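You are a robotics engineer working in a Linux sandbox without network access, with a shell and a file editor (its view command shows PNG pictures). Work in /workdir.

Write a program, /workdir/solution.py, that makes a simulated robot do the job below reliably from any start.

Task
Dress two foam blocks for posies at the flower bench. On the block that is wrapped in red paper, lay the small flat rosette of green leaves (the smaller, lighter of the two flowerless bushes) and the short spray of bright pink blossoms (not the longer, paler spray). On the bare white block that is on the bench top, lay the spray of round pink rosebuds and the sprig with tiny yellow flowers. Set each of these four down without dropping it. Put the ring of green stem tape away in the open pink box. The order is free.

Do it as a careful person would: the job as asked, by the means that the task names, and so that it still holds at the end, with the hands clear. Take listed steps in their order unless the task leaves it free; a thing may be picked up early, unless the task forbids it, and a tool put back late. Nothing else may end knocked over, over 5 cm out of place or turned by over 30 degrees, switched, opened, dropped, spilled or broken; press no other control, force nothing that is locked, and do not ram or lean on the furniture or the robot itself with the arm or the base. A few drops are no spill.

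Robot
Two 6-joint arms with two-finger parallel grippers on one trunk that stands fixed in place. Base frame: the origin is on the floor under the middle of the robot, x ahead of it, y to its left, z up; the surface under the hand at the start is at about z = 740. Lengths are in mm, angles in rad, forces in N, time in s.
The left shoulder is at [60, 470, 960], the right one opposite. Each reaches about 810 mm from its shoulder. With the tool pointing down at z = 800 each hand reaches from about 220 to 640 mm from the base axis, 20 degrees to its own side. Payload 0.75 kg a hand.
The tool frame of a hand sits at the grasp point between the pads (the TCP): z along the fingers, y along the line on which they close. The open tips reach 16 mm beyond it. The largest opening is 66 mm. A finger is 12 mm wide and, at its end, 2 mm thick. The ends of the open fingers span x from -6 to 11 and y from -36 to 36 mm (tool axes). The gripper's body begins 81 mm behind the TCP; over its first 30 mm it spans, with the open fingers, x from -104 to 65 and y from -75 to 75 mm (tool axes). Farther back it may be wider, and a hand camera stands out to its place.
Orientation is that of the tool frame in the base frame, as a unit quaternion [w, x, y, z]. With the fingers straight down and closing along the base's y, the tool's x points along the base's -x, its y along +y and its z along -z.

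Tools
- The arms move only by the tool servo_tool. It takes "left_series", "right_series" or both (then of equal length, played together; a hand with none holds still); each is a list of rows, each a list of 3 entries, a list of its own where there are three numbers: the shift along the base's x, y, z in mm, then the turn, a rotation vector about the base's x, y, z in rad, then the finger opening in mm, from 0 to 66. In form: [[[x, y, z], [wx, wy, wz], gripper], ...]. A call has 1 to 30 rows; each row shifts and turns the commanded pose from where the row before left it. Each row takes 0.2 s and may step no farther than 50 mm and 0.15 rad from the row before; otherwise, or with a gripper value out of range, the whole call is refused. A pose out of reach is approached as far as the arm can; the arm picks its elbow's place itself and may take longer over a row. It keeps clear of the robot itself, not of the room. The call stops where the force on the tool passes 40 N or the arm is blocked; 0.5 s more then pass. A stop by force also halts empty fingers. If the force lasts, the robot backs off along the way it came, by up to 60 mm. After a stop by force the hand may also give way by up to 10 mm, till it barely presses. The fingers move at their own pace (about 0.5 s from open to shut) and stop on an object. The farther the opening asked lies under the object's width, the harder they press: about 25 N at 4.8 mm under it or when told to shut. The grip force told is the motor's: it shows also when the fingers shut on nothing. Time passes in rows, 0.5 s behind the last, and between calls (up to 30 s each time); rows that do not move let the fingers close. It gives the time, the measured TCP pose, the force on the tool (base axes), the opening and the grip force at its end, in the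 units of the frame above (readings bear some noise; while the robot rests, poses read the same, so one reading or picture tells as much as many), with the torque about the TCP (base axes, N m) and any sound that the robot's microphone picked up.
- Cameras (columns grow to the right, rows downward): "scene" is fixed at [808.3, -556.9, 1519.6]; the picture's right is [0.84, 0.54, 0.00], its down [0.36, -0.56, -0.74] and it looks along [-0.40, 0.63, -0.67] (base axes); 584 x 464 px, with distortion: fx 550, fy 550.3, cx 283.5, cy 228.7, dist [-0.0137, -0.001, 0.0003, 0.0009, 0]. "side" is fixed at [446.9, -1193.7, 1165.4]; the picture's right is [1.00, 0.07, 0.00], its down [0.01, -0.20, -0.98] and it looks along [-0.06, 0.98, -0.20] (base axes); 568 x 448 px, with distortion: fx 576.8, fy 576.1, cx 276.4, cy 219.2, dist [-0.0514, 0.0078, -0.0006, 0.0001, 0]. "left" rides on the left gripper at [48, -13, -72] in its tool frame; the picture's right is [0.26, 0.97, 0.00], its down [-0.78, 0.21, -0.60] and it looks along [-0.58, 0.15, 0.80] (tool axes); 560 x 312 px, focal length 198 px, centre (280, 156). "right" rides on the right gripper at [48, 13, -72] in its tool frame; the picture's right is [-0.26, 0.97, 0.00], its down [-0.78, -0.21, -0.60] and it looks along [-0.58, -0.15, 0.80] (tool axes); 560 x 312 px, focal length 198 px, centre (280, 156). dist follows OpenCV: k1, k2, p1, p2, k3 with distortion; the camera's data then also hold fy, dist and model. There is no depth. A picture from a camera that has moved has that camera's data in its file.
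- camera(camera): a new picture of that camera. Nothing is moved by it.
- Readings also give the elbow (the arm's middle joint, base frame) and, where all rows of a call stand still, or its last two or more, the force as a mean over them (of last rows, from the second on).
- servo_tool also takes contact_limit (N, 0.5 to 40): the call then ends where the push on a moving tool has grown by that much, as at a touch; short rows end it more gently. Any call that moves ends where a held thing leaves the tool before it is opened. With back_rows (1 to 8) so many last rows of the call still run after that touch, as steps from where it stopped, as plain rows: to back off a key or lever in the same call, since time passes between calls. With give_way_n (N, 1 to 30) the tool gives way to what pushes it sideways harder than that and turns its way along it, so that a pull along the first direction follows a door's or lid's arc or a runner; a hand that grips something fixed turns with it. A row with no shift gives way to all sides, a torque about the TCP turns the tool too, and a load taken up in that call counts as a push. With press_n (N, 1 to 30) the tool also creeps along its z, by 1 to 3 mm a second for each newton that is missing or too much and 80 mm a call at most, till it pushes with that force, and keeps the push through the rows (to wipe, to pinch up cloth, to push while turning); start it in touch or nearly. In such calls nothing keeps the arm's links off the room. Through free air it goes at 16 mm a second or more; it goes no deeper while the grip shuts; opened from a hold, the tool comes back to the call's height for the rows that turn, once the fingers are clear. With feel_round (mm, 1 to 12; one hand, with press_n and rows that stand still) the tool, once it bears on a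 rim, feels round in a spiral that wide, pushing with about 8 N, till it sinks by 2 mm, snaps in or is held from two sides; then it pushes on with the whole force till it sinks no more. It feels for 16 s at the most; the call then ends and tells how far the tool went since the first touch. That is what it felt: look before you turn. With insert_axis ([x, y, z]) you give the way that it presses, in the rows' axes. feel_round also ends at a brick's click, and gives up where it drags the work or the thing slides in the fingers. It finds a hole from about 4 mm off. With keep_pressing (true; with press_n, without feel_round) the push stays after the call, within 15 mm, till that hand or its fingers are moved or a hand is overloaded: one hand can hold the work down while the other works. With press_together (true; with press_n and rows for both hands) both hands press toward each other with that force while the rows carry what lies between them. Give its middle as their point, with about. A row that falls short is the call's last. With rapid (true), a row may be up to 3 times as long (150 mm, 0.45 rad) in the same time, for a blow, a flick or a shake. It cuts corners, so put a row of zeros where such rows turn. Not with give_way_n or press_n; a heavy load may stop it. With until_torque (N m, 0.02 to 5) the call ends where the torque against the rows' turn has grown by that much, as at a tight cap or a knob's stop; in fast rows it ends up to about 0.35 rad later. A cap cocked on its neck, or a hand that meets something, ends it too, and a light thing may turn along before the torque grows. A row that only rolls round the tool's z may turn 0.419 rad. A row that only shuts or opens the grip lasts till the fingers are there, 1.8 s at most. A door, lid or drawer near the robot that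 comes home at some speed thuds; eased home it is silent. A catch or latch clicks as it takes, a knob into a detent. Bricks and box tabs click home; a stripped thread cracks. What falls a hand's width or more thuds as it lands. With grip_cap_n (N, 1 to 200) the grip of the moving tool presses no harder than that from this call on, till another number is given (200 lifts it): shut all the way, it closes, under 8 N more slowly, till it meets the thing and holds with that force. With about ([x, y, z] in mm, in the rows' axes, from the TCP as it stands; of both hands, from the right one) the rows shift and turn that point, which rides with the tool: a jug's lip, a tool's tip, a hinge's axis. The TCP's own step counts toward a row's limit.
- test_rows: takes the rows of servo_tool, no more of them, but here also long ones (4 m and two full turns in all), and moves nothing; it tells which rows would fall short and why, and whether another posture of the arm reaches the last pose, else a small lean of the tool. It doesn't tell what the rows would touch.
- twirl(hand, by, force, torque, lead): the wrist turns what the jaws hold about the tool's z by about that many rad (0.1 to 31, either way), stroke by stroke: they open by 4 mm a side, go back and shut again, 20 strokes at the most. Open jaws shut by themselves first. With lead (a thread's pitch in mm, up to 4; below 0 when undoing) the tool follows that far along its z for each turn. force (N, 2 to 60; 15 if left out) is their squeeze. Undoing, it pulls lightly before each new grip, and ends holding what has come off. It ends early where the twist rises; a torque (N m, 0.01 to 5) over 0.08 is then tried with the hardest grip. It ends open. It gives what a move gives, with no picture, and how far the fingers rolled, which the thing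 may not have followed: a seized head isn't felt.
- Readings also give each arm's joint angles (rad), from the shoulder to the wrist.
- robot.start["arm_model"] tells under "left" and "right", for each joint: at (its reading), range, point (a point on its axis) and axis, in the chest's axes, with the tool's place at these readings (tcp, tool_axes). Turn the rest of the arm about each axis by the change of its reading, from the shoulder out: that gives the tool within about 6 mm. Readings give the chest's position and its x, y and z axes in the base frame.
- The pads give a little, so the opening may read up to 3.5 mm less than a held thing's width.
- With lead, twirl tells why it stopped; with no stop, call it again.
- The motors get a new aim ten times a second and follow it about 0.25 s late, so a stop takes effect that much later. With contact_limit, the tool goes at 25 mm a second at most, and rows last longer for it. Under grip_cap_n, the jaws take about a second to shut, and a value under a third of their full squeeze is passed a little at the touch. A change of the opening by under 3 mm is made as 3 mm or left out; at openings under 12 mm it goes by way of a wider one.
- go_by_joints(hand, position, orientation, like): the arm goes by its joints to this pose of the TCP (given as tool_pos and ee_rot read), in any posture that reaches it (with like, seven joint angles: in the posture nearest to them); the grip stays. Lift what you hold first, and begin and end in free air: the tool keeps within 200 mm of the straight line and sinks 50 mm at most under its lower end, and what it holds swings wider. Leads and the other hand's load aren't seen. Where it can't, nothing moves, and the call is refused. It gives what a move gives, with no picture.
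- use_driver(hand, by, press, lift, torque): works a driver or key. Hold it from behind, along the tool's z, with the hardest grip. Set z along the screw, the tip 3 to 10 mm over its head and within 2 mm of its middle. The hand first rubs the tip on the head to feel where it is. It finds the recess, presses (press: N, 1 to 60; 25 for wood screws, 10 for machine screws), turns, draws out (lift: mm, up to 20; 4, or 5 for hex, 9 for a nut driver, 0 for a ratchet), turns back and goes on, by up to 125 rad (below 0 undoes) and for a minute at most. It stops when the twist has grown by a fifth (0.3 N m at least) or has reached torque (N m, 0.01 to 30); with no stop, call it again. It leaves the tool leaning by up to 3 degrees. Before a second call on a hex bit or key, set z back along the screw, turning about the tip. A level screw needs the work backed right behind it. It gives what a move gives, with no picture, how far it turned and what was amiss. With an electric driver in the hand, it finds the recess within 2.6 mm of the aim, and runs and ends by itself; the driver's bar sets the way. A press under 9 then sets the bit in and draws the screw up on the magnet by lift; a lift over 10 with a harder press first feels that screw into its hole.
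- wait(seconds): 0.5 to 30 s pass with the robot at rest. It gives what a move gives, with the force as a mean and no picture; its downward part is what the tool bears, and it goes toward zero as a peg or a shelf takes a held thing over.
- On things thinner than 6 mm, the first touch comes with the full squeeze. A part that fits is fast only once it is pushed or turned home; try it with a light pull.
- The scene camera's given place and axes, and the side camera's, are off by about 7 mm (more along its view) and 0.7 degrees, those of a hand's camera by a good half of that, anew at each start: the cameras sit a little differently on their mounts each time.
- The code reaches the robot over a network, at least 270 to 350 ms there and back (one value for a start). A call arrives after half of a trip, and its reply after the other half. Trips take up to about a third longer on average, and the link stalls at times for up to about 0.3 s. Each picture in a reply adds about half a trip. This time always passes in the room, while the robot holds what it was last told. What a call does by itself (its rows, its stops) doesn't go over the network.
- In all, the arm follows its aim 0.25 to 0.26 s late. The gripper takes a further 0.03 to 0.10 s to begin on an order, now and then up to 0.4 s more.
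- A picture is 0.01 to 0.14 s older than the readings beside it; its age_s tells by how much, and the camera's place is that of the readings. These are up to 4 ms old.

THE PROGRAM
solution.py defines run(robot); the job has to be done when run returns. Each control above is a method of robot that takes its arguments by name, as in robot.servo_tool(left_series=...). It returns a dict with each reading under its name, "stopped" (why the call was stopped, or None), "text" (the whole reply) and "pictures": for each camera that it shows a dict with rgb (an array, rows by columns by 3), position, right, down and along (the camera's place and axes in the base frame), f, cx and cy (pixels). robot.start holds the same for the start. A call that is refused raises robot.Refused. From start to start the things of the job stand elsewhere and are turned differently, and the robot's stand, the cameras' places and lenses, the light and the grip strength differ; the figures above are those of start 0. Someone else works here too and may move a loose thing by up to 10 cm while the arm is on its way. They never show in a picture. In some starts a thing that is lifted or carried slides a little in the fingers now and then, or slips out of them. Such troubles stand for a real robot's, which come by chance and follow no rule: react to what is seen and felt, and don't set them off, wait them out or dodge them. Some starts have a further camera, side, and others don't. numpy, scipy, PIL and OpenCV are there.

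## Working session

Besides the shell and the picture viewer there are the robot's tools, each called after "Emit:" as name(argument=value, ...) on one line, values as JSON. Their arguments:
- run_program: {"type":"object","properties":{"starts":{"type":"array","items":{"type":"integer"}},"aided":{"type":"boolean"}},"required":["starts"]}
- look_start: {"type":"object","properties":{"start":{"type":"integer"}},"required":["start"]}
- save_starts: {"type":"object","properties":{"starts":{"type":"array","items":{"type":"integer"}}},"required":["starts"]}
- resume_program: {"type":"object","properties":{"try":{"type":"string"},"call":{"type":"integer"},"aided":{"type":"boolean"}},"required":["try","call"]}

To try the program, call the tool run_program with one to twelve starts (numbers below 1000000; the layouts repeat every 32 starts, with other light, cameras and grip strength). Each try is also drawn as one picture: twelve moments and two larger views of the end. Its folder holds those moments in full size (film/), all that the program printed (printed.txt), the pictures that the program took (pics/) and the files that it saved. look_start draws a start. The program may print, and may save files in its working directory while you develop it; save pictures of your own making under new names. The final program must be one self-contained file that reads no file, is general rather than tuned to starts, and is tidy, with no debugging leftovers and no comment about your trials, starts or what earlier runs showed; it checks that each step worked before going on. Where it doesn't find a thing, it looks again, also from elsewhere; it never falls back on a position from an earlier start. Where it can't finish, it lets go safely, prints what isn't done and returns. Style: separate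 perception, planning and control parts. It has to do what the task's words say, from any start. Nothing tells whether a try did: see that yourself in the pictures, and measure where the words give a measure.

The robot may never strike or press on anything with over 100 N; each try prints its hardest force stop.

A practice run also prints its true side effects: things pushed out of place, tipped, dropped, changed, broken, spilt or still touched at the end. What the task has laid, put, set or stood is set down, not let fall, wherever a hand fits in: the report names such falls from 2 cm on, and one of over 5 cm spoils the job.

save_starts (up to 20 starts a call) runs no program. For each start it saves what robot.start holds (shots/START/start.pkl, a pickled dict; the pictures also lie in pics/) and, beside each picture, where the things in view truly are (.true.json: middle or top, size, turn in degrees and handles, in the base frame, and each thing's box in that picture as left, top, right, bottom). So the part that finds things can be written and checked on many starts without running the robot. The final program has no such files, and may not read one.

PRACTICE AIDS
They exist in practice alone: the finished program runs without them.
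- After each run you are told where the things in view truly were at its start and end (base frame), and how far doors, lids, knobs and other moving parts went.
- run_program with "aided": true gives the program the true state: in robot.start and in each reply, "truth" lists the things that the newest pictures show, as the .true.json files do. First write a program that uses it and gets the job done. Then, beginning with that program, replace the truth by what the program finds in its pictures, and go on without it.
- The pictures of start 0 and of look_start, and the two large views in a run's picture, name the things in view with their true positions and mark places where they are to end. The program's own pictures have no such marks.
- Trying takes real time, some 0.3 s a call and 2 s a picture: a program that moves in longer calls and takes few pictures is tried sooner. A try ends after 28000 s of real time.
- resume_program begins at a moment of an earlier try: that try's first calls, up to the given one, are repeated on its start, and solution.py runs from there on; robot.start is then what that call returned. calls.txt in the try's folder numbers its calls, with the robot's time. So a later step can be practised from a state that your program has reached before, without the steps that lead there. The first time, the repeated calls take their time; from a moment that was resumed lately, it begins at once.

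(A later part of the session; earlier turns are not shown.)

```bash
cd /workdir && ls && ls parts dev runs && wc -l parts/*.py && cat parts/p0_head.py parts/p1_geometry.py parts/p2_camera.py
```

```text
dev
parts
pics
runs
shots
solution.py
start0
view
dev:
__pycache__
clean.py
clouds1.pkl
collect.py
colstat.py
core.py
extra.py
fitm.py
h2.py
lib0.py
lib1.py
mk.sh
mkshapes.py
mont.py
mvs.py
prep.py
sfm.py
show.py
spy.py
t1.py
t10.py
t2.py
t3.py
t4.py
t5.py
t6.py
t7.py
t8.py
t9.py
tab.py
top.py
trial.py

parts:
p0_head.py
p1_geometry.py
p2_camera.py
p3_colours.py
p4a_points.py
p4b_shapes.py
p5_plan.py
p6_arm.py
p7_job.py

runs:
003_start1
004_start1
004_start5
005_start1
006_start1
007_start1
008_start0
008_start1
008_start2
008_start3
008_start4
008_start6
008_start7
008_start9
009_start1
009_start3
010_start4
011_start1
   33 parts/p0_head.py
  135 parts/p1_geometry.py
  174 parts/p2_camera.py
  184 parts/p3_colours.py
  108 parts/p4a_points.py
   76 parts/p4b_shapes.py
  254 parts/p5_plan.py
  123 parts/p6_arm.py
  221 parts/p7_job.py
 1308 total
from collections import namedtuple
from copy import copy

import cv2
import numpy as np
from scipy.ndimage import maximum_filter1d, uniform_filter1d
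from scipy.optimize import least_squares
from scipy.spatial.distance import cdist
from scipy.spatial.transform import Rotation

BENCH_Z = 740.0
BOX_FLOOR = BENCH_Z + 2
UP = np.array([0.0, 0.0, 1.0])
TIP = 16.0          # the fingertips reach this far beyond the tool's origin
WIDE_OPEN = 66.0
STAND_FRONT, STAND_TOP = 190.0, 825.0       # the slab on which the arms are mounted
LOOK_HEIGHT = 885.0                         # the tool clears all things on the bench from here up
HEADROOM = 42.0                             # kept under a travelling hand, which sags a little
HOVER = 85.0                                # the last stretch to a grasp runs along the fingers

# The underside of the gripper's body and of its cameras, in the tool's frame.
BODY_POINTS = np.array([[x, y, z] for x, half, z in [(65, 35, -62), (30, 75, -75), (-30, 75, -75),
                                                     (-65, 25, -81), (-104, 25, -85)]
                        for y in np.linspace(-half, half, 5)])


def finger_outline(gap, side):
    """Corners of one finger, in the tool's frame."""
    rows = [(TIP, -6, 6, 0, 2.5), (-40, -24, 22, 3, 24), (-62, -30, 30, 4, 26)]
    return np.array([[x, side * (gap / 2 + y), z] for z, x0, x1, y0, y1 in rows
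                     for x in (x0, x1) for y in (y0, y1)], float)


# ======================================================================================
# Geometry and kinematics
# ======================================================================================

def unit(v):
    v = np.asarray(v, float)
    return v / np.linalg.norm(v, axis=-1, keepdims=True)


def rotation(vector):
    return cv2.Rodrigues(np.asarray(vector, float))[0]


def turn_between(r_from, r_to):
    return Rotation.from_matrix(r_to @ r_from.T).as_rotvec()


def yawed(angle):
    return rotation([0.0, 0.0, angle])


def heading(angle):
    return np.array([np.cos(angle), np.sin(angle), 0.0])


def wrapped(angle):
    return (angle + np.pi) % (2 * np.pi) - np.pi


def signed_angle(u, v, axis):
    return np.arctan2(axis @ np.cross(u, v), u @ v - (u @ axis) * (v @ axis))


def nearest_rotation(matrix):
    u, _, vt = np.linalg.svd(matrix)
    return u @ vt


class Pose:
    """A frame: the columns of `r` are its axes, `p` is its origin."""

    def __init__(self, p, r=None):
        self.p = np.array(p, float)
        self.r = np.eye(3) if r is None else np.array(r, float)

    def __matmul__(self, other):
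        return Pose(self.place(other.p), self.r @ other.r)

    def inverse(self):
        return Pose(-self.r.T @ self.p, self.r.T)

    def place(self, points):
        return np.asarray(points) @ self.r.T + self.p

    def local(self, points):
        return (np.asarray(points) - self.p) @ self.r

    def shifted(self, shift):
        return Pose(self.p + shift, self.r)

    @property
    def yaw(self):
        return np.arctan2(self.r[1, 0] - self.r[0, 1], self.r[0, 0] + self.r[1, 1])


def tool_axes(yaw, lean=0.0, lean_toward=0.0):
    """Fingers down with the camera facing `yaw`, then leant so that they point outward."""
    down = np.diag([-1.0, 1.0, -1.0])
    return rotation(heading(lean_toward - np.pi / 2) * lean) @ yawed(yaw) @ down


class Kinematics:
    """One arm (base, shoulder, elbow and a spherical wrist), from the robot's own model."""

    JOINTS = [0, 1, 3, 4, 5, 6]

    def __init__(self, start, hand):
        model = start["arm_model"][hand]
        chest = np.array(start["chest position"])
        self.at = np.array(model["at"])[self.JOINTS]
        self.limits = np.array(model["range"])[self.JOINTS]
        self.points = np.array(model["point"])[self.JOINTS] + chest
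        self.axes = unit(np.array(model["axis"])[self.JOINTS])
        self.home = Pose(model["tcp"] + chest, nearest_rotation(np.array(model["tool_axes"]).T))
        self.shoulder, elbow, wrist = self.points[[1, 2, 4]]
        self.upper_arm = np.linalg.norm(elbow - self.shoulder)
        self.forearm = np.linalg.norm(wrist - elbow)
        self.wrist_in_tool = self.home.local(wrist)
        self.home_angles = self._arm_angles(wrist)

    def _arm_angles(self, wrist):
        d = wrist - self.shoulder
        a, b, c = self.upper_arm, self.forearm, np.linalg.norm(d)
        if not abs(a - b) < c < a + b:
            return None
        rise = np.arcsin(d[2] / c) + np.arccos((a * a + c * c - b * b) / (2 * a * c))
        bend = np.arccos((a * a + b * b - c * c) / (2 * a * b))
        return np.array([np.sign(self.axes[0, 2]) * np.arctan2(d[1], d[0]), -rise, -bend])

    def _turn(self, joint, angle):
        return rotation(self.axes[joint] * (angle - self.at[joint]))

    def forward(self, q):
        r, p = np.eye(3), np.zeros(3)
        for joint, point in enumerate(self.points):
            turn = self._turn(joint, q[joint])
            r, p = r @ turn, r @ (point - turn @ point) + p
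        return Pose(p, r) @ self.home

    def inverse(self, pose):
        """Joint angles with the elbow up and the wrist bent down; None if too far away."""
        angles = self._arm_angles(pose.place(self.wrist_in_tool))
        if angles is None:
            return None
        q = np.r_[self.at[:3] + angles - self.home_angles, 0.0, 0.0, 0.0]
        arm = self._turn(0, q[0]) @ self._turn(1, q[1]) @ self._turn(2, q[2])
        wrist = arm.T @ pose.r @ self.home.r.T
        roll, pitch, spin = self.axes[3:]
        q[4] = np.arccos(np.clip(roll @ wrist @ spin, -1, 1))
        q[3] = self.at[3] + signed_angle(self._turn(4, q[4]) @ spin, wrist @ spin, roll)
        rest = (self._turn(3, q[3]) @ self._turn(4, q[4])).T @ wrist
        q[5] = self.at[5] + signed_angle(pitch, rest @ pitch, spin)
        return wrapped(q)

    def slack(self, q):
        """How far (rad) a posture is from the limits, a straight elbow and a straight wrist."""
        if q is None:
            return -1.0
        to_limits = min((q - self.limits[:, 0]).min(), (self.limits[:, 1] - q).min())
        return min(to_limits, (q[2] - 0.3) / 2, q[4] - 0.15, 1.7 - abs(q[3]))

    def bearing(self, point):
        return np.arctan2(point[1] - self.shoulder[1], point[0] - self.shoulder[0])


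# ======================================================================================
# Perception: hand-camera views and their calibration against the bench top
# ======================================================================================

class View:
    """A hand-camera picture; `pose` is the camera's frame (right, down, along)."""

    def __init__(self, picture, joints, gap):
        self.rgb = np.ascontiguousarray(picture["rgb"])
        self.focal = picture["f"]
        self.centre = np.array([picture["cx"], picture["cy"]]) - 0.5
        self.joints, self.gap = joints, gap
        self.pose = self.tool = self.clear = None
        self.maps = {}

    def project(self, points, pose=None):
        local = (pose or self.pose).local(points)
        return self.centre + self.focal * local[..., :2] / np.maximum(local[..., 2:], 1e-3)

    def rays(self, pixels, pose=None):
        flat = (pixels - self.centre) / self.focal
        return np.concatenate([flat, np.ones_like(flat[..., :1])], -1) @ (pose or self.pose).r.T

    def on_level(self, pixels, z, pose=None):
        eye, rays = (pose or self.pose).p, self.rays(pixels, pose)
        return eye + rays * (z - eye[2]) / np.minimum(rays[..., 2:], -1e-3)

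    def mask_fingers(self):
        """Marks the pixels that the hand's own fingers leave clear."""
        hidden = np.zeros(self.rgb.shape[:2], np.uint8)
        for side in (-1, 1):
            corners = self.project(self.tool.place(finger_outline(self.gap, side)))
            hull = cv2.convexHull(np.clip(corners, -3000, 3000).astype(np.int32))
            cv2.fillConvexPoly(hidden, hull, 1)
        self.clear = cv2.dilate(hidden, np.ones((7, 7), np.uint8)) == 0
        self.maps = {}

    def without(self, points):
        """The same view, with whatever lies about these points taken as hidden."""
        view, hidden = copy(self), np.zeros(self.clear.shape, np.uint8)
        for pixel, depth in zip(self.project(points), self.pose.local(points)[:, 2]):
            if depth > 15:
                cv2.circle(hidden, np.int32(pixel).tolist(), int(7 * self.focal / depth), 1, -1)
        view.clear, view.maps = self.clear & (hidden == 0), {}
        return view


class Calibration:
    """The joints' zero errors and the camera's mounting error of one arm.

    They are found from marks on the bench top, which must fall on the same spot in all views.
    """

    SPREAD = np.r_[1e-4, 0.015, 0.015, [0.05] * 3, [3.0] * 3, [0.006] * 3, 2.0]
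    PATCH, GRAIN = 280.0, 1.0

    def __init__(self, kinematics, start, hand):
        self.kinematics = kinematics
        picture = start["pictures"][hand]
        axes = np.array([picture["right"], picture["down"], picture["along"]]).T
        self.mount = kinematics.home.inverse() @ Pose(picture["position"], nearest_rotation(axes))
        self.errors = np.zeros(len(self.SPREAD))
        self.views, self.marks, self.pairs = [], [], []
        self.doubt = np.inf

    @property
    def joint_errors(self):
        return self.errors[:6]

    def tool(self, joints, errors=None):
        """The true tool frame, in a frame in which the bench top lies at BENCH_Z."""
        errors = self.errors if errors is None else errors
        return self.kinematics.forward(joints + errors[:6]).shifted(UP * errors[12])

    def joints_for(self, tool):
        q = self.kinematics.inverse(tool.shifted(-UP * self.errors[12]))
        return None if q is None else q - self.joint_errors

    def camera_in_tool(self, errors=None):
        errors = self.errors if errors is None else errors
        return Pose(self.mount.p + errors[6:9], rotation(errors[9:12]) @ self.mount.r)

    def locate(self, view):
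        view.tool = self.tool(view.joints)
        view.pose = view.tool @ self.camera_in_tool()
        view.mask_fingers()

    def _find_marks(self, view):
        """Features of the picture as seen from straight above: (pixels, descriptors)."""
        ticks = np.arange(-self.PATCH, self.PATCH, self.GRAIN)
        corner = view.pose.p[:2] + 80 * view.pose.r[:2, 2] - self.PATCH
        x, y = np.meshgrid(ticks + self.PATCH + corner[0], ticks + self.PATCH + corner[1])
        ground = np.stack([x, y, np.full_like(x, BENCH_Z)], -1)
        pixels = view.project(ground).astype(np.float32)
        grey = cv2.cvtColor(view.rgb, cv2.COLOR_RGB2GRAY)
        grey = (255 * (grey / 255.0) ** 0.7).astype(np.uint8)
        flat = cv2.remap(grey, pixels, None, cv2.INTER_CUBIC)
        usable = cv2.remap(view.clear.astype(np.uint8), pixels, None, cv2.INTER_NEAREST)
        usable[np.linalg.norm(ground - view.pose.p, axis=-1) > 420] = 0
        sift = cv2.SIFT_create(2500, contrastThreshold=0.012)
        found = sift.detect(flat, cv2.erode(usable, np.ones((11, 11), np.uint8)))
        found = list({mark.pt: mark for mark in found}.values())
        if len(found) < 20:
            return np.zeros((0, 2)), np.zeros((0, 128), np.float32)
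        for mark in found:
            mark.angle = 0
        found, descriptors = sift.compute(flat, found)
        spots = np.array([mark.pt for mark in found]) * self.GRAIN + corner
        return view.project(np.c_[spots, np.full(len(spots), BENCH_Z)]), descriptors

    def _match(self, i, j, reach):
        """Marks common to two views that lie within `reach` mm and agree with a plane."""
        (pixels_i, looks_i), (pixels_j, looks_j) = self.marks[i], self.marks[j]
        if min(len(pixels_i), len(pixels_j)) < 20:
            return None
        spots_i = self.views[i].on_level(pixels_i, BENCH_Z)[:, :2]
        spots_j = self.views[j].on_level(pixels_j, BENCH_Z)[:, :2]
        unlike = (looks_i ** 2).sum(1)[:, None] + (looks_j ** 2).sum(1) - 2 * looks_i @ looks_j.T
        unlike[cdist(spots_i, spots_j) > reach] = 600.0 ** 2
        best = unlike.argmin(1)
        first, second = np.partition(unlike, 1, axis=1)[:, :2].T
        mutual = unlike.argmin(0)[best] == np.arange(len(best))
        good = np.flatnonzero((first < 0.6 * second) & (first < 260.0 ** 2) & mutual)
        if len(good) < 12:
            return None
        _, planar = cv2.findHomography(spots_i[good], spots_j[best[good]], cv2.RANSAC, 1.5)
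        if planar is None or planar.sum() < 12:
            return None
        good = good[planar[:, 0] > 0]
        good = good[np.linspace(0, len(good) - 1, min(len(good), 40)).astype(int)]
        return i, j, pixels_i[good], pixels_j[best[good]]

    def _misfit(self, errors):
        mount = self.camera_in_tool(errors)
        poses = [self.tool(view.joints, errors) @ mount for view in self.views]
        parts = [errors / self.SPREAD * 0.7]
        for i, j, pixels_i, pixels_j in self.pairs:
            spots = self.views[i].on_level(pixels_i, BENCH_Z, poses[i])
            parts.append((self.views[j].project(spots, poses[j]) - pixels_j).ravel())
        return np.concatenate(parts)

    def _solve(self):
        count = len(self.SPREAD)

        def loss_of(scale):
            def misfit(errors):
                values = self._misfit(errors)
                pixels = values[count:]
                values[count:] = np.sign(pixels) * scale * np.sqrt(np.log1p((pixels / scale) ** 2))
                return values
            return misfit

        for scale in (8.0, 0.8) if self.doubt > 1 else (0.8,):
            self.errors = least_squares(loss_of(scale), self.errors, x_scale=self.SPREAD,
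                                        max_nfev=30).x
        self.doubt = np.median(np.abs(self._misfit(self.errors)[count:]))

    def start_from(self, views):
        """Calibrates anew from a set of overlapping views; tells whether they agree."""
        self.views, self.doubt = list(views), np.inf
        for reach in (90.0, 8.0):
            for view in self.views:
                self.locate(view)
            self.marks = [self._find_marks(view) for view in self.views]
            pairs = [self._match(i, j, reach) for i in range(len(views)) for j in range(i)]
            self.pairs = [pair for pair in pairs if pair]
            if len(self.pairs) < 4:
                return False
            self._solve()
        for view in self.views:
            self.locate(view)
        return self.doubt < 0.6
```

```bash
cd /workdir && cat parts/p3_colours.py parts/p4b_shapes.py && cut -c1-200 parts/p4a_points.py | head -60
```

```text
# ======================================================================================
# Perception: colours, and fitting a known shape to what the views show
# ======================================================================================

COLOURS = {     # ranges of hue (degrees), saturation and brightness
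    "leaf": ((58, 102), (0.47, 2), (0.14, 2)),
    "sage": ((78, 128), (0.15, 0.46), (0.33, 0.8)),
    "lime": ((55, 78), (0.58, 2), (0.48, 2)),
    "yellow": ((39, 56), (0.72, 2), (0.36, 2)),
    "pink": ((-42, -9), (0.22, 0.6), (0.46, 2)),
    "rose": ((-26, -8), (0.5, 2), (0.4, 2)),
    "blush": ((-8, 22), (0.17, 0.42), (0.48, 2)),
    "red": ((-16, 8), (0.36, 2), (0.36, 2)),
    "cream": ((22, 62), (0.12, 0.4), (0.42, 2)),
    "white": ((-999, 999), (-1, 0.16), (0.66, 2)),
    "pale": ((-999, 999), (-1, 0.15), (0.25, 2)),
}
SOFTNESS = (8.0, 0.12, 0.1)
CHANCE = 0.25       # the agreement that speaks neither for nor against a pose


def colour_map(view, colour, blur):
    """Evidence of a colour ("-red": of any other) per pixel; zero where nothing is seen."""
    if "hsv" not in view.maps:
        hsv = cv2.cvtColor(cv2.GaussianBlur(view.rgb.astype(np.float32) / 255, (0, 0), 0.6),
                           cv2.COLOR_RGB2HSV)
        hsv[..., 0] = (hsv[..., 0] + 90) % 360 - 90
        view.maps["hsv"] = hsv
    if (colour, blur) not in view.maps:
        match = 1.0
        for values, (low, high), soft in zip(cv2.split(view.maps["hsv"]),
                                             COLOURS[colour.lstrip("-")], SOFTNESS):
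            match = match * np.clip(np.minimum(values - low, high - values) / soft + 0.5, 0, 1)
        evidence = -match if colour.startswith("-") else match - CHANCE
        view.maps[colour, blur] = cv2.GaussianBlur(evidence * view.clear, (0, 0), blur)
    return view.maps[colour, blur]


def sample(image, pixels):
    return cv2.remap(image, pixels.astype(np.float32), None, cv2.INTER_LINEAR)


def agreement(shape, view, places, turns, blur):
    """How well the shape matches a view at each of many poses."""
    turns = (view.pose.r.T @ turns).astype(np.float32)
    places = view.pose.local(places).astype(np.float32)
    total = 0.0
    for colour, points, weight in shape.marks:
        local = points @ turns.transpose(0, 2, 1) + places[:, None]
        pixels = local[..., :2] * (view.focal / np.maximum(local[..., 2:], 1.0)) + view.centre
        total = total + weight * sample(colour_map(view, colour, blur), pixels).sum(1)
    return total


def seen_share(shape, view, pose):
    """The share of the shape that lies in the clear part of a view."""
    clear = view.clear.astype(np.float32)
    return sum(weight * sample(clear, view.project(pose.place(points))[None]).sum()
               for colour, points, weight in shape.marks if not colour.startswith("-"))


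def likeness(shape, views, pose):
    """From 0 to 1: how much of the visible part of the shape has the right colours."""
    seen = sum(seen_share(shape, view, pose) for view in views)
    total = sum(agreement(shape, view, pose.p[None], pose.r[None], 0.7)[0] for view in views)
    return total / max(seen, 0.3) + CHANCE


def sweep(shape, views, area, level, attitudes, turn_step=15, count=6, cell=5.0):
    """The most likely poses of a shape that lies at `level` within area = (corner, corner)."""
    rim = int(shape.radius / cell) + 2
    xs, ys = (np.arange(low - rim * cell, high + rim * cell, cell) for low, high in zip(*area))
    ground = np.stack(np.meshgrid(xs, ys, [0.0], indexing="ij"), -1)[:, :, 0]
    layers = {}

    def layer(colour, storey):
        if (colour, storey) not in layers:
            spots = ground + UP * (level + 7 * storey)
            layers[colour, storey] = sum(sample(colour_map(view, colour, 1.6), view.project(spots))
                                         for view in views)
        return layers[colour, storey]

    width, depth = len(xs) - 2 * rim, len(ys) - 2 * rim
    found = []
    for attitude in attitudes:
        lift = shape.points[:, 2].min() - (shape.points @ attitude[2]).min()
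        for yaw in np.radians(np.arange(0, 360 / shape.symmetry, turn_step)):
            turn = yawed(yaw) @ attitude
            score = np.zeros((width, depth), np.float32)
            for colour, points, weight in shape.marks:
                cells = np.rint((points @ turn.T + UP * lift) / [cell, cell, 7]).astype(int)
                part = np.zeros_like(score)
                for i, j, storey in (cells + [rim, rim, 0]).tolist():
                    part += layer(colour, storey)[i:i + width, j:j + depth]
                score += weight * part
            i, j = np.unravel_index(score.argmax(), score.shape)
            found.append((score[i, j], Pose([xs[rim + i], ys[rim + j], level + lift], turn)))
    best = []
    for _, pose in sorted(found, key=lambda entry: -entry[0]):
        if len(best) < count and all(shape.distance(pose, other) > 15 for other in best):
            best.append(pose)
    return best


def refine(shape, views, pose, spread, stiffness=0.004):
    """The best pose near a given one, and its score.

    `spread` tells how far it may be off: x, y, z in mm, then turns about them in degrees.
    """
    pivot = pose.place(shape.middle)
    scale = np.r_[spread[:3], np.radians(spread[3:])]
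    random = np.random.default_rng(0)
    mean, root = np.zeros(6), np.eye(6)

    def poses_at(steps):
        turns = Rotation.from_rotvec(steps[:, 3:] * scale[3:]).as_matrix()
        return pivot + steps[:, :3] * scale[:3] + turns @ (pose.p - pivot), turns @ pose.r

    def scores_at(steps, blur):
        total = sum(agreement(shape, view, *poses_at(steps), blur) for view in views)
        return total - stiffness * (steps ** 2).sum(1)

    for blur in [1.6] * 5 + [0.7] * 9:
        steps = mean + random.standard_normal((160, 6)) @ root.T
        elite = steps[np.argsort(-scores_at(steps, blur))[:24]] - mean
        root = np.linalg.cholesky(0.7 * elite.T @ elite / len(elite) + 0.3 * root @ root.T)
        mean = mean + elite.mean(0)
    places, turns = poses_at(mean[None])
    return Pose(places[0], turns[0]), scores_at(mean[None], 0.7)[0]


Sighting = namedtuple("Sighting", "pose score likeness seen")
FLAT, LYING, TUMBLED = (4, 4, 0.5, 0.1, 0.1, 7), (4, 4, 2, 5, 5, 7), (6, 6, 8, 14, 14, 10)
SLID = (6, 6, 0.1, 0.1, 0.1, 2)
PLAUSIBLE, CERTAIN = 0.5, 0.72


def sighting(shape, views, pose, spread):
    pose, score = refine(shape, views, pose, spread)
    return Sighting(pose, score, likeness(shape, views, pose),
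                    sum(seen_share(shape, view, pose) for view in views))


def around(point, reach):
    return point[:2] - reach, point[:2] + reach


def other_sides(shape):
    """The attitudes in which a thing might lie after a tumble: those with its weight low."""
    steps = np.arange(100) + 0.5
    ups = [heading(2.4 * k) * np.sqrt(1 - z * z) + UP * z for k, z in zip(steps, 1 - steps / 50)]
    ups.sort(key=lambda up: ((shape.middle - shape.points) @ up).max())
    return [rotation(unit(np.cross(up, UP)) * np.arccos(up[2])) for up in ups[:45]]


def find(shape, views, area, guess=None):
    """The best fit of a thing that lies as guessed, or else in its usual way within the area."""
    fits = [sighting(shape, views, pose, shape.spread)
            for pose in sweep(shape, views, area, BENCH_Z, [np.eye(3)], count=4)]
    best = max(fits, key=lambda fit: fit.score)
    if guess is not None:
        expected = sighting(shape, views, guess, shape.spread)
        if shape.holds and guess.p[2] > BENCH_Z + 15:
            expected = sighting(shape, views, expected.pose, TUMBLED)
        if expected.score > best.score - 0.04 * len(views):
            return expected
    return best


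def find_tumbled(shape, views, area):
    """The best fit of a thing that may lie on any side, and on other things."""
    fits = [sighting(shape, views, pose, TUMBLED) for lift in (0, 22, 44)
            for pose in sweep(shape, views, area, BENCH_Z + lift, other_sides(shape), 20)]
    return sighting(shape, views, max(fits, key=lambda fit: fit.score).pose, LYING)


def has_moved(shape, view, pose):
    """Whether a view shows that a thing is no longer at a pose."""
    if seen_share(shape, view, pose) < 0.15:
        return False
    fit = sighting(shape, [view], pose, SLID)
    return fit.likeness < PLAUSIBLE or shape.distance(pose, fit.pose) > 8


# Where the fingers close, the direction (degrees) in which they close and how far that may be
# off, how wide they open, how far the tips pass the spot, and what speaks against the hold.
Hold = namedtuple("Hold", "spot across leeway opening depth drawback")


class Shape:
    """A rigid thing, as points in its own frame; z is up when it lies in its usual way."""

    def __init__(self, name, groups, weights, holds=(), symmetry=1, size=None):
        self.name, self.holds, self.symmetry, self.size = name, holds, symmetry, size
        self.points = np.vstack([p for colour, p in groups.items() if not colour.startswith("-")])
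        self.marks = [(colour, np.float32(groups[colour]), weight / len(groups[colour]))
                      for colour, weight in weights.items()]
        self.spread = LYING if symmetry == 1 and not size else FLAT
        self.middle = self.points.mean(0)
        self.radius = max(np.linalg.norm(p, axis=1).max() for p in groups.values())

    def distance(self, pose, other):
        """How far the shape's points move, on average, from one pose to another."""
        twins = [Pose(other.p, other.r @ yawed(2 * np.pi * k / self.symmetry))
                 for k in range(self.symmetry)]
        return min(np.linalg.norm(pose.place(self.points) - twin.place(self.points), axis=1).mean()
                   for twin in twins)


def parsed(table):
    return {colour: np.array([point.split(",") for point in text.split()], float)
            for colour, text in table.items()}


def circle(radius, z, count=36):
    return np.array([heading(a) * radius + UP * z for a in np.arange(count) * 2 * np.pi / count])


def rectangle(half_x, half_y, z, count=8):
    corners = np.array([[half_x, half_y, z], [-half_x, half_y, z],
                        [-half_x, -half_y, z], [half_x, -half_y, z]], float)
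    return np.vstack([np.linspace(a, b, count, endpoint=False)
                      for a, b in zip(corners, np.roll(corners, -1, 0))])


ROSETTE = Shape("leaf rosette", parsed(ROSETTE_POINTS), {"leaf": 1.0}, [
    Hold((15, 47, 27), 0, 15, 66, 15, 0.0),
    Hold((0, -8, 42), 20, 15, 36, 14, 1.0)])
ROSEBUDS = Shape("rosebud spray", parsed(ROSEBUDS_POINTS),
                 {"leaf": 0.4, "lime": 0.15, "rose": 0.3, "blush": 0.15}, [
    Hold((-48, -51, 20), 160, 15, 66, 16, 0.0),
    Hold((4, 24, 12), 139, 15, 50, 10, 0.5)])
MIMOSA = Shape("yellow sprig", parsed(MIMOSA_POINTS),
               {"lime": 0.5, "yellow": 0.45, "blush": 0.05}, [
    Hold((7, 57, 27), 12, 20, 42, 13, 0.0)])
BLOSSOMS = Shape("blossom spray", parsed(BLOSSOMS_POINTS),
                 {"pink": 0.45, "leaf": 0.28, "sage": 0.17, "cream": 0.1}, [
    Hold((-47, 8, 50), 84, 12, 42, 13, 0.0)])
RING = Shape("tape ring", {
    "sage": circle(43.5, 12), "cream": circle(38.5, 12), "plain": circle(43.5, 0, 18),
    "-sage": np.vstack([circle(28, 12, 18), circle(56, 12, 18)]),
}, {"sage": 0.7, "cream": 0.3, "-sage": 0.4}, [
    Hold(tuple(heading(np.radians(angle)) * 41.5 + UP * 7), angle, 5, 28, 4, 0.0)
    for angle in range(0, 360, 24)], symmetry=36)
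RED_BLOCK = Shape("red block", {
    "red": np.vstack([rectangle(60, 61, 41), rectangle(35, 35, 41, 3),
                      rectangle(60, 61, 8, 4)]) + [0, 8, 0],
    "white": np.linspace([-55, -69, 40], [55, -69, 40], 10),
    "-red": np.linspace([-55, -61, 41], [55, -61, 41], 10),
}, {"red": 0.8, "white": 0.2, "-red": 0.2}, size=(128, 143, 41))
WHITE_BLOCK = Shape("white block", {
    "white": np.vstack([rectangle(56, 62, 46), rectangle(35, 35, 46, 3)]),
    "-white": rectangle(64, 70, 46),
}, {"white": 1.0, "-white": 0.3}, symmetry=2, size=(119, 131, 46))
BOX = Shape("pink box", {
    "pale": np.vstack([rectangle(59, 59, 97), rectangle(35, 35, 97, 3)]),
    "pink": rectangle(65, 65, 97), "-pale": rectangle(70, 70, 97),
}, {"pale": 0.8, "pink": 0.2, "-pale": 0.5}, symmetry=4, size=(131, 131, 97))


# ======================================================================================
# The things: what they look like and where they can be held
# ======================================================================================

# Points (x,y,z in mm) spread over each plant as it lies on a flat top, by colour.
ROSETTE_POINTS = {
    "leaf": """
        -47,8,36 -46,2,35 -45,-24,26 -43,-34,7 -43,-20,24 -43,8,36 -43,13,35 -43,15,4 -42,23,5
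        -41,2,33 -41,9,5 -40,-25,23 -39,-18,21 -39,-3,33 -39,18,4 -37,12,33 -36,1,37 -35,-6,32
        -35,7,40 -34,-24,19 -33,-18,21 -31,-3,30 -31,5,37 -29,-9,29 -27,2,31 -26,-23,29 -24,-1,32
        -24,24,38 -23,-27,35 -23,-11,27 -23,-5,27 -21,-30,39 -21,-17,28 -21,16,36 -20,-25,28
        -19,-7,24 -19,0,27 -18,24,36 -17,-30,38 -17,13,32 -16,-27,33 -16,-22,26 -16,-14,26
        -16,19,32 -14,-2,23 -13,8,29 -12,-24,27 -11,-17,23 -10,-7,38 -10,22,32 -9,0,28 -9,15,28
        -8,-15,21 -7,-11,36 -7,10,25 -7,54,26 -5,-39,8 -5,32,33 -5,59,27 -4,3,36 -4,48,25 -4,64,27
        -3,-5,34 -3,26,30 -3,42,23 -2,-27,23 -2,39,37 0,-23,18 0,-13,31 0,17,36 0,22,42 0,54,27
        1,-45,6 1,-33,17 1,4,41 1,27,46 1,49,28 1,60,27 2,-7,38 3,-40,9 3,-19,35 3,14,31 4,-1,38
        4,44,24 4,53,25 5,-48,6 5,-11,38 5,25,43 6,-17,38 6,-6,44 6,8,25 6,20,37 6,39,24 6,49,25
        8,-14,41 9,-43,6 9,-12,46 9,46,27 9,56,27 11,-8,50 11,13,29 12,-1,21 12,8,27 12,18,34
        12,34,22 13,41,24 13,60,27 14,47,26 14,54,28 15,-43,8 15,31,21 17,7,34 17,37,24 18,-48,8
        19,-55,8 19,-21,42 19,-8,24 19,-2,25 19,22,30 20,41,24 22,-1,28 22,9,39 22,26,31 23,33,32
        24,-49,8 24,-14,22 24,-5,29 24,40,34 24,50,38 25,2,33 25,45,34 25,56,41 26,61,44 27,-40,6
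        27,28,28 28,3,38 28,10,44 28,51,39 29,-15,28 29,-8,32 29,42,34 29,56,43 30,36,32 31,30,28
        31,47,35 32,22,22 33,-14,31 34,-30,11 36,-11,36 37,-41,4 38,-30,5 38,2,39 39,-35,10
        39,-1,36 39,50,29 39,56,29 40,-46,4 40,-4,33 40,21,11 41,-1,5 41,0,42 43,22,9 45,-38,6
        46,-48,4 47,12,4 48,28,5 49,-43,5""",
    "plain": """
        -55,32,4 -54,9,39 -53,13,38 -53,23,4 -51,-32,7 -51,6,37 -50,29,4 -49,13,37 -49,18,4
        -48,-26,7 -48,24,6 -46,13,5 -45,27,4 -8,-8,4 -8,8,4 0,0,2 0,0,4 1,-53,6 3,8,6 7,15,9
        8,-8,4 8,8,4 10,22,11 13,30,13 17,38,16 20,45,18 25,-58,9 38,32,25 38,40,27 48,-1,4""",
}
ROSEBUDS_POINTS = {
    "lime": """
        -17,-18,41 -15,-10,39""",
    "leaf": """
        -35,-37,12 -35,-33,15 -34,-26,28 -34,-5,23 -33,-42,14 -33,2,25 -29,-19,27 -28,-11,26
        -27,-2,22 -26,-25,43 -25,5,24 -24,-18,45 -23,-6,24 -21,-11,44 -20,-23,42 -20,1,21
        -16,-4,40 -15,6,20 -13,-1,36 -12,-15,38 -10,5,30 -10,18,17 -9,-38,21 -9,-33,22 -9,-10,35
        -8,-5,31 -8,11,17 -7,-28,22 -7,0,27 -6,-21,20 -6,6,22 -5,24,17 -4,34,27 -1,-15,17 -1,-8,17
        -1,0,17 -1,14,13 1,-22,17 1,7,19 2,-28,17 2,28,17 3,20,13 3,36,23 7,32,17 10,37,18
        13,21,23 15,26,19 16,32,18""",
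    "rose": """
        -53,-32,20 -48,-47,18 -46,-56,17 -45,-51,18 -44,-43,17 -42,-62,18 -40,-50,20 -39,-55,21
        -39,-45,18 -36,-62,20 -34,-52,19 -34,-48,16 -32,-64,18 -32,-56,21 -29,-55,13 -28,-60,18""",
    "blush": """
        -61,-55,44 -55,-57,39 -55,-51,44 -55,-43,43 -51,-50,36""",
    "plain": """
        -68,-49,10 -66,-41,10 -61,-45,46 -61,-44,19 -61,-42,38 -61,-39,15 -60,-44,6 -59,-23,8
        -56,-43,17 -53,-29,17 -51,-36,16 -51,11,20 -49,-7,24 -44,-32,15 -43,8,19 -42,-2,25
        -42,11,24 -41,-7,23 -40,-54,4 -39,22,25 -38,-25,15 -36,-16,27 -35,10,23 -34,-58,5
        -34,18,25 -32,-19,14 -27,-13,13 -26,11,20 -26,17,24 -21,-6,13 -18,14,19 -15,0,12
        -11,-43,21 -5,-47,16 -5,-41,18 -4,-53,15 3,-37,16 5,6,16 5,14,19 8,13,16 9,19,16 10,25,15
        19,44,7 21,33,15 26,52,5 34,62,4 41,70,3""",
}
MIMOSA_POINTS = {
    "lime": """
        -44,-15,35 -43,-21,39 -43,-8,31 -42,-28,43 -38,-1,27 -38,13,22 -37,-31,45 -36,-22,42
        -36,-7,32 -35,-15,37 -35,21,24 -34,5,24 -33,14,25 -32,27,25 -30,8,28 -29,18,27 -28,24,29
        -27,15,32 -26,9,33 -25,31,27 -24,12,14 -23,13,40 -23,22,34 -22,19,40 -18,27,46 -18,28,33
        -17,17,43 -17,32,29 -15,24,37 -12,31,33 -10,19,42 -9,26,40 -6,29,37 -5,21,41 -1,25,39
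        11,-27,15 14,-13,31""",
```

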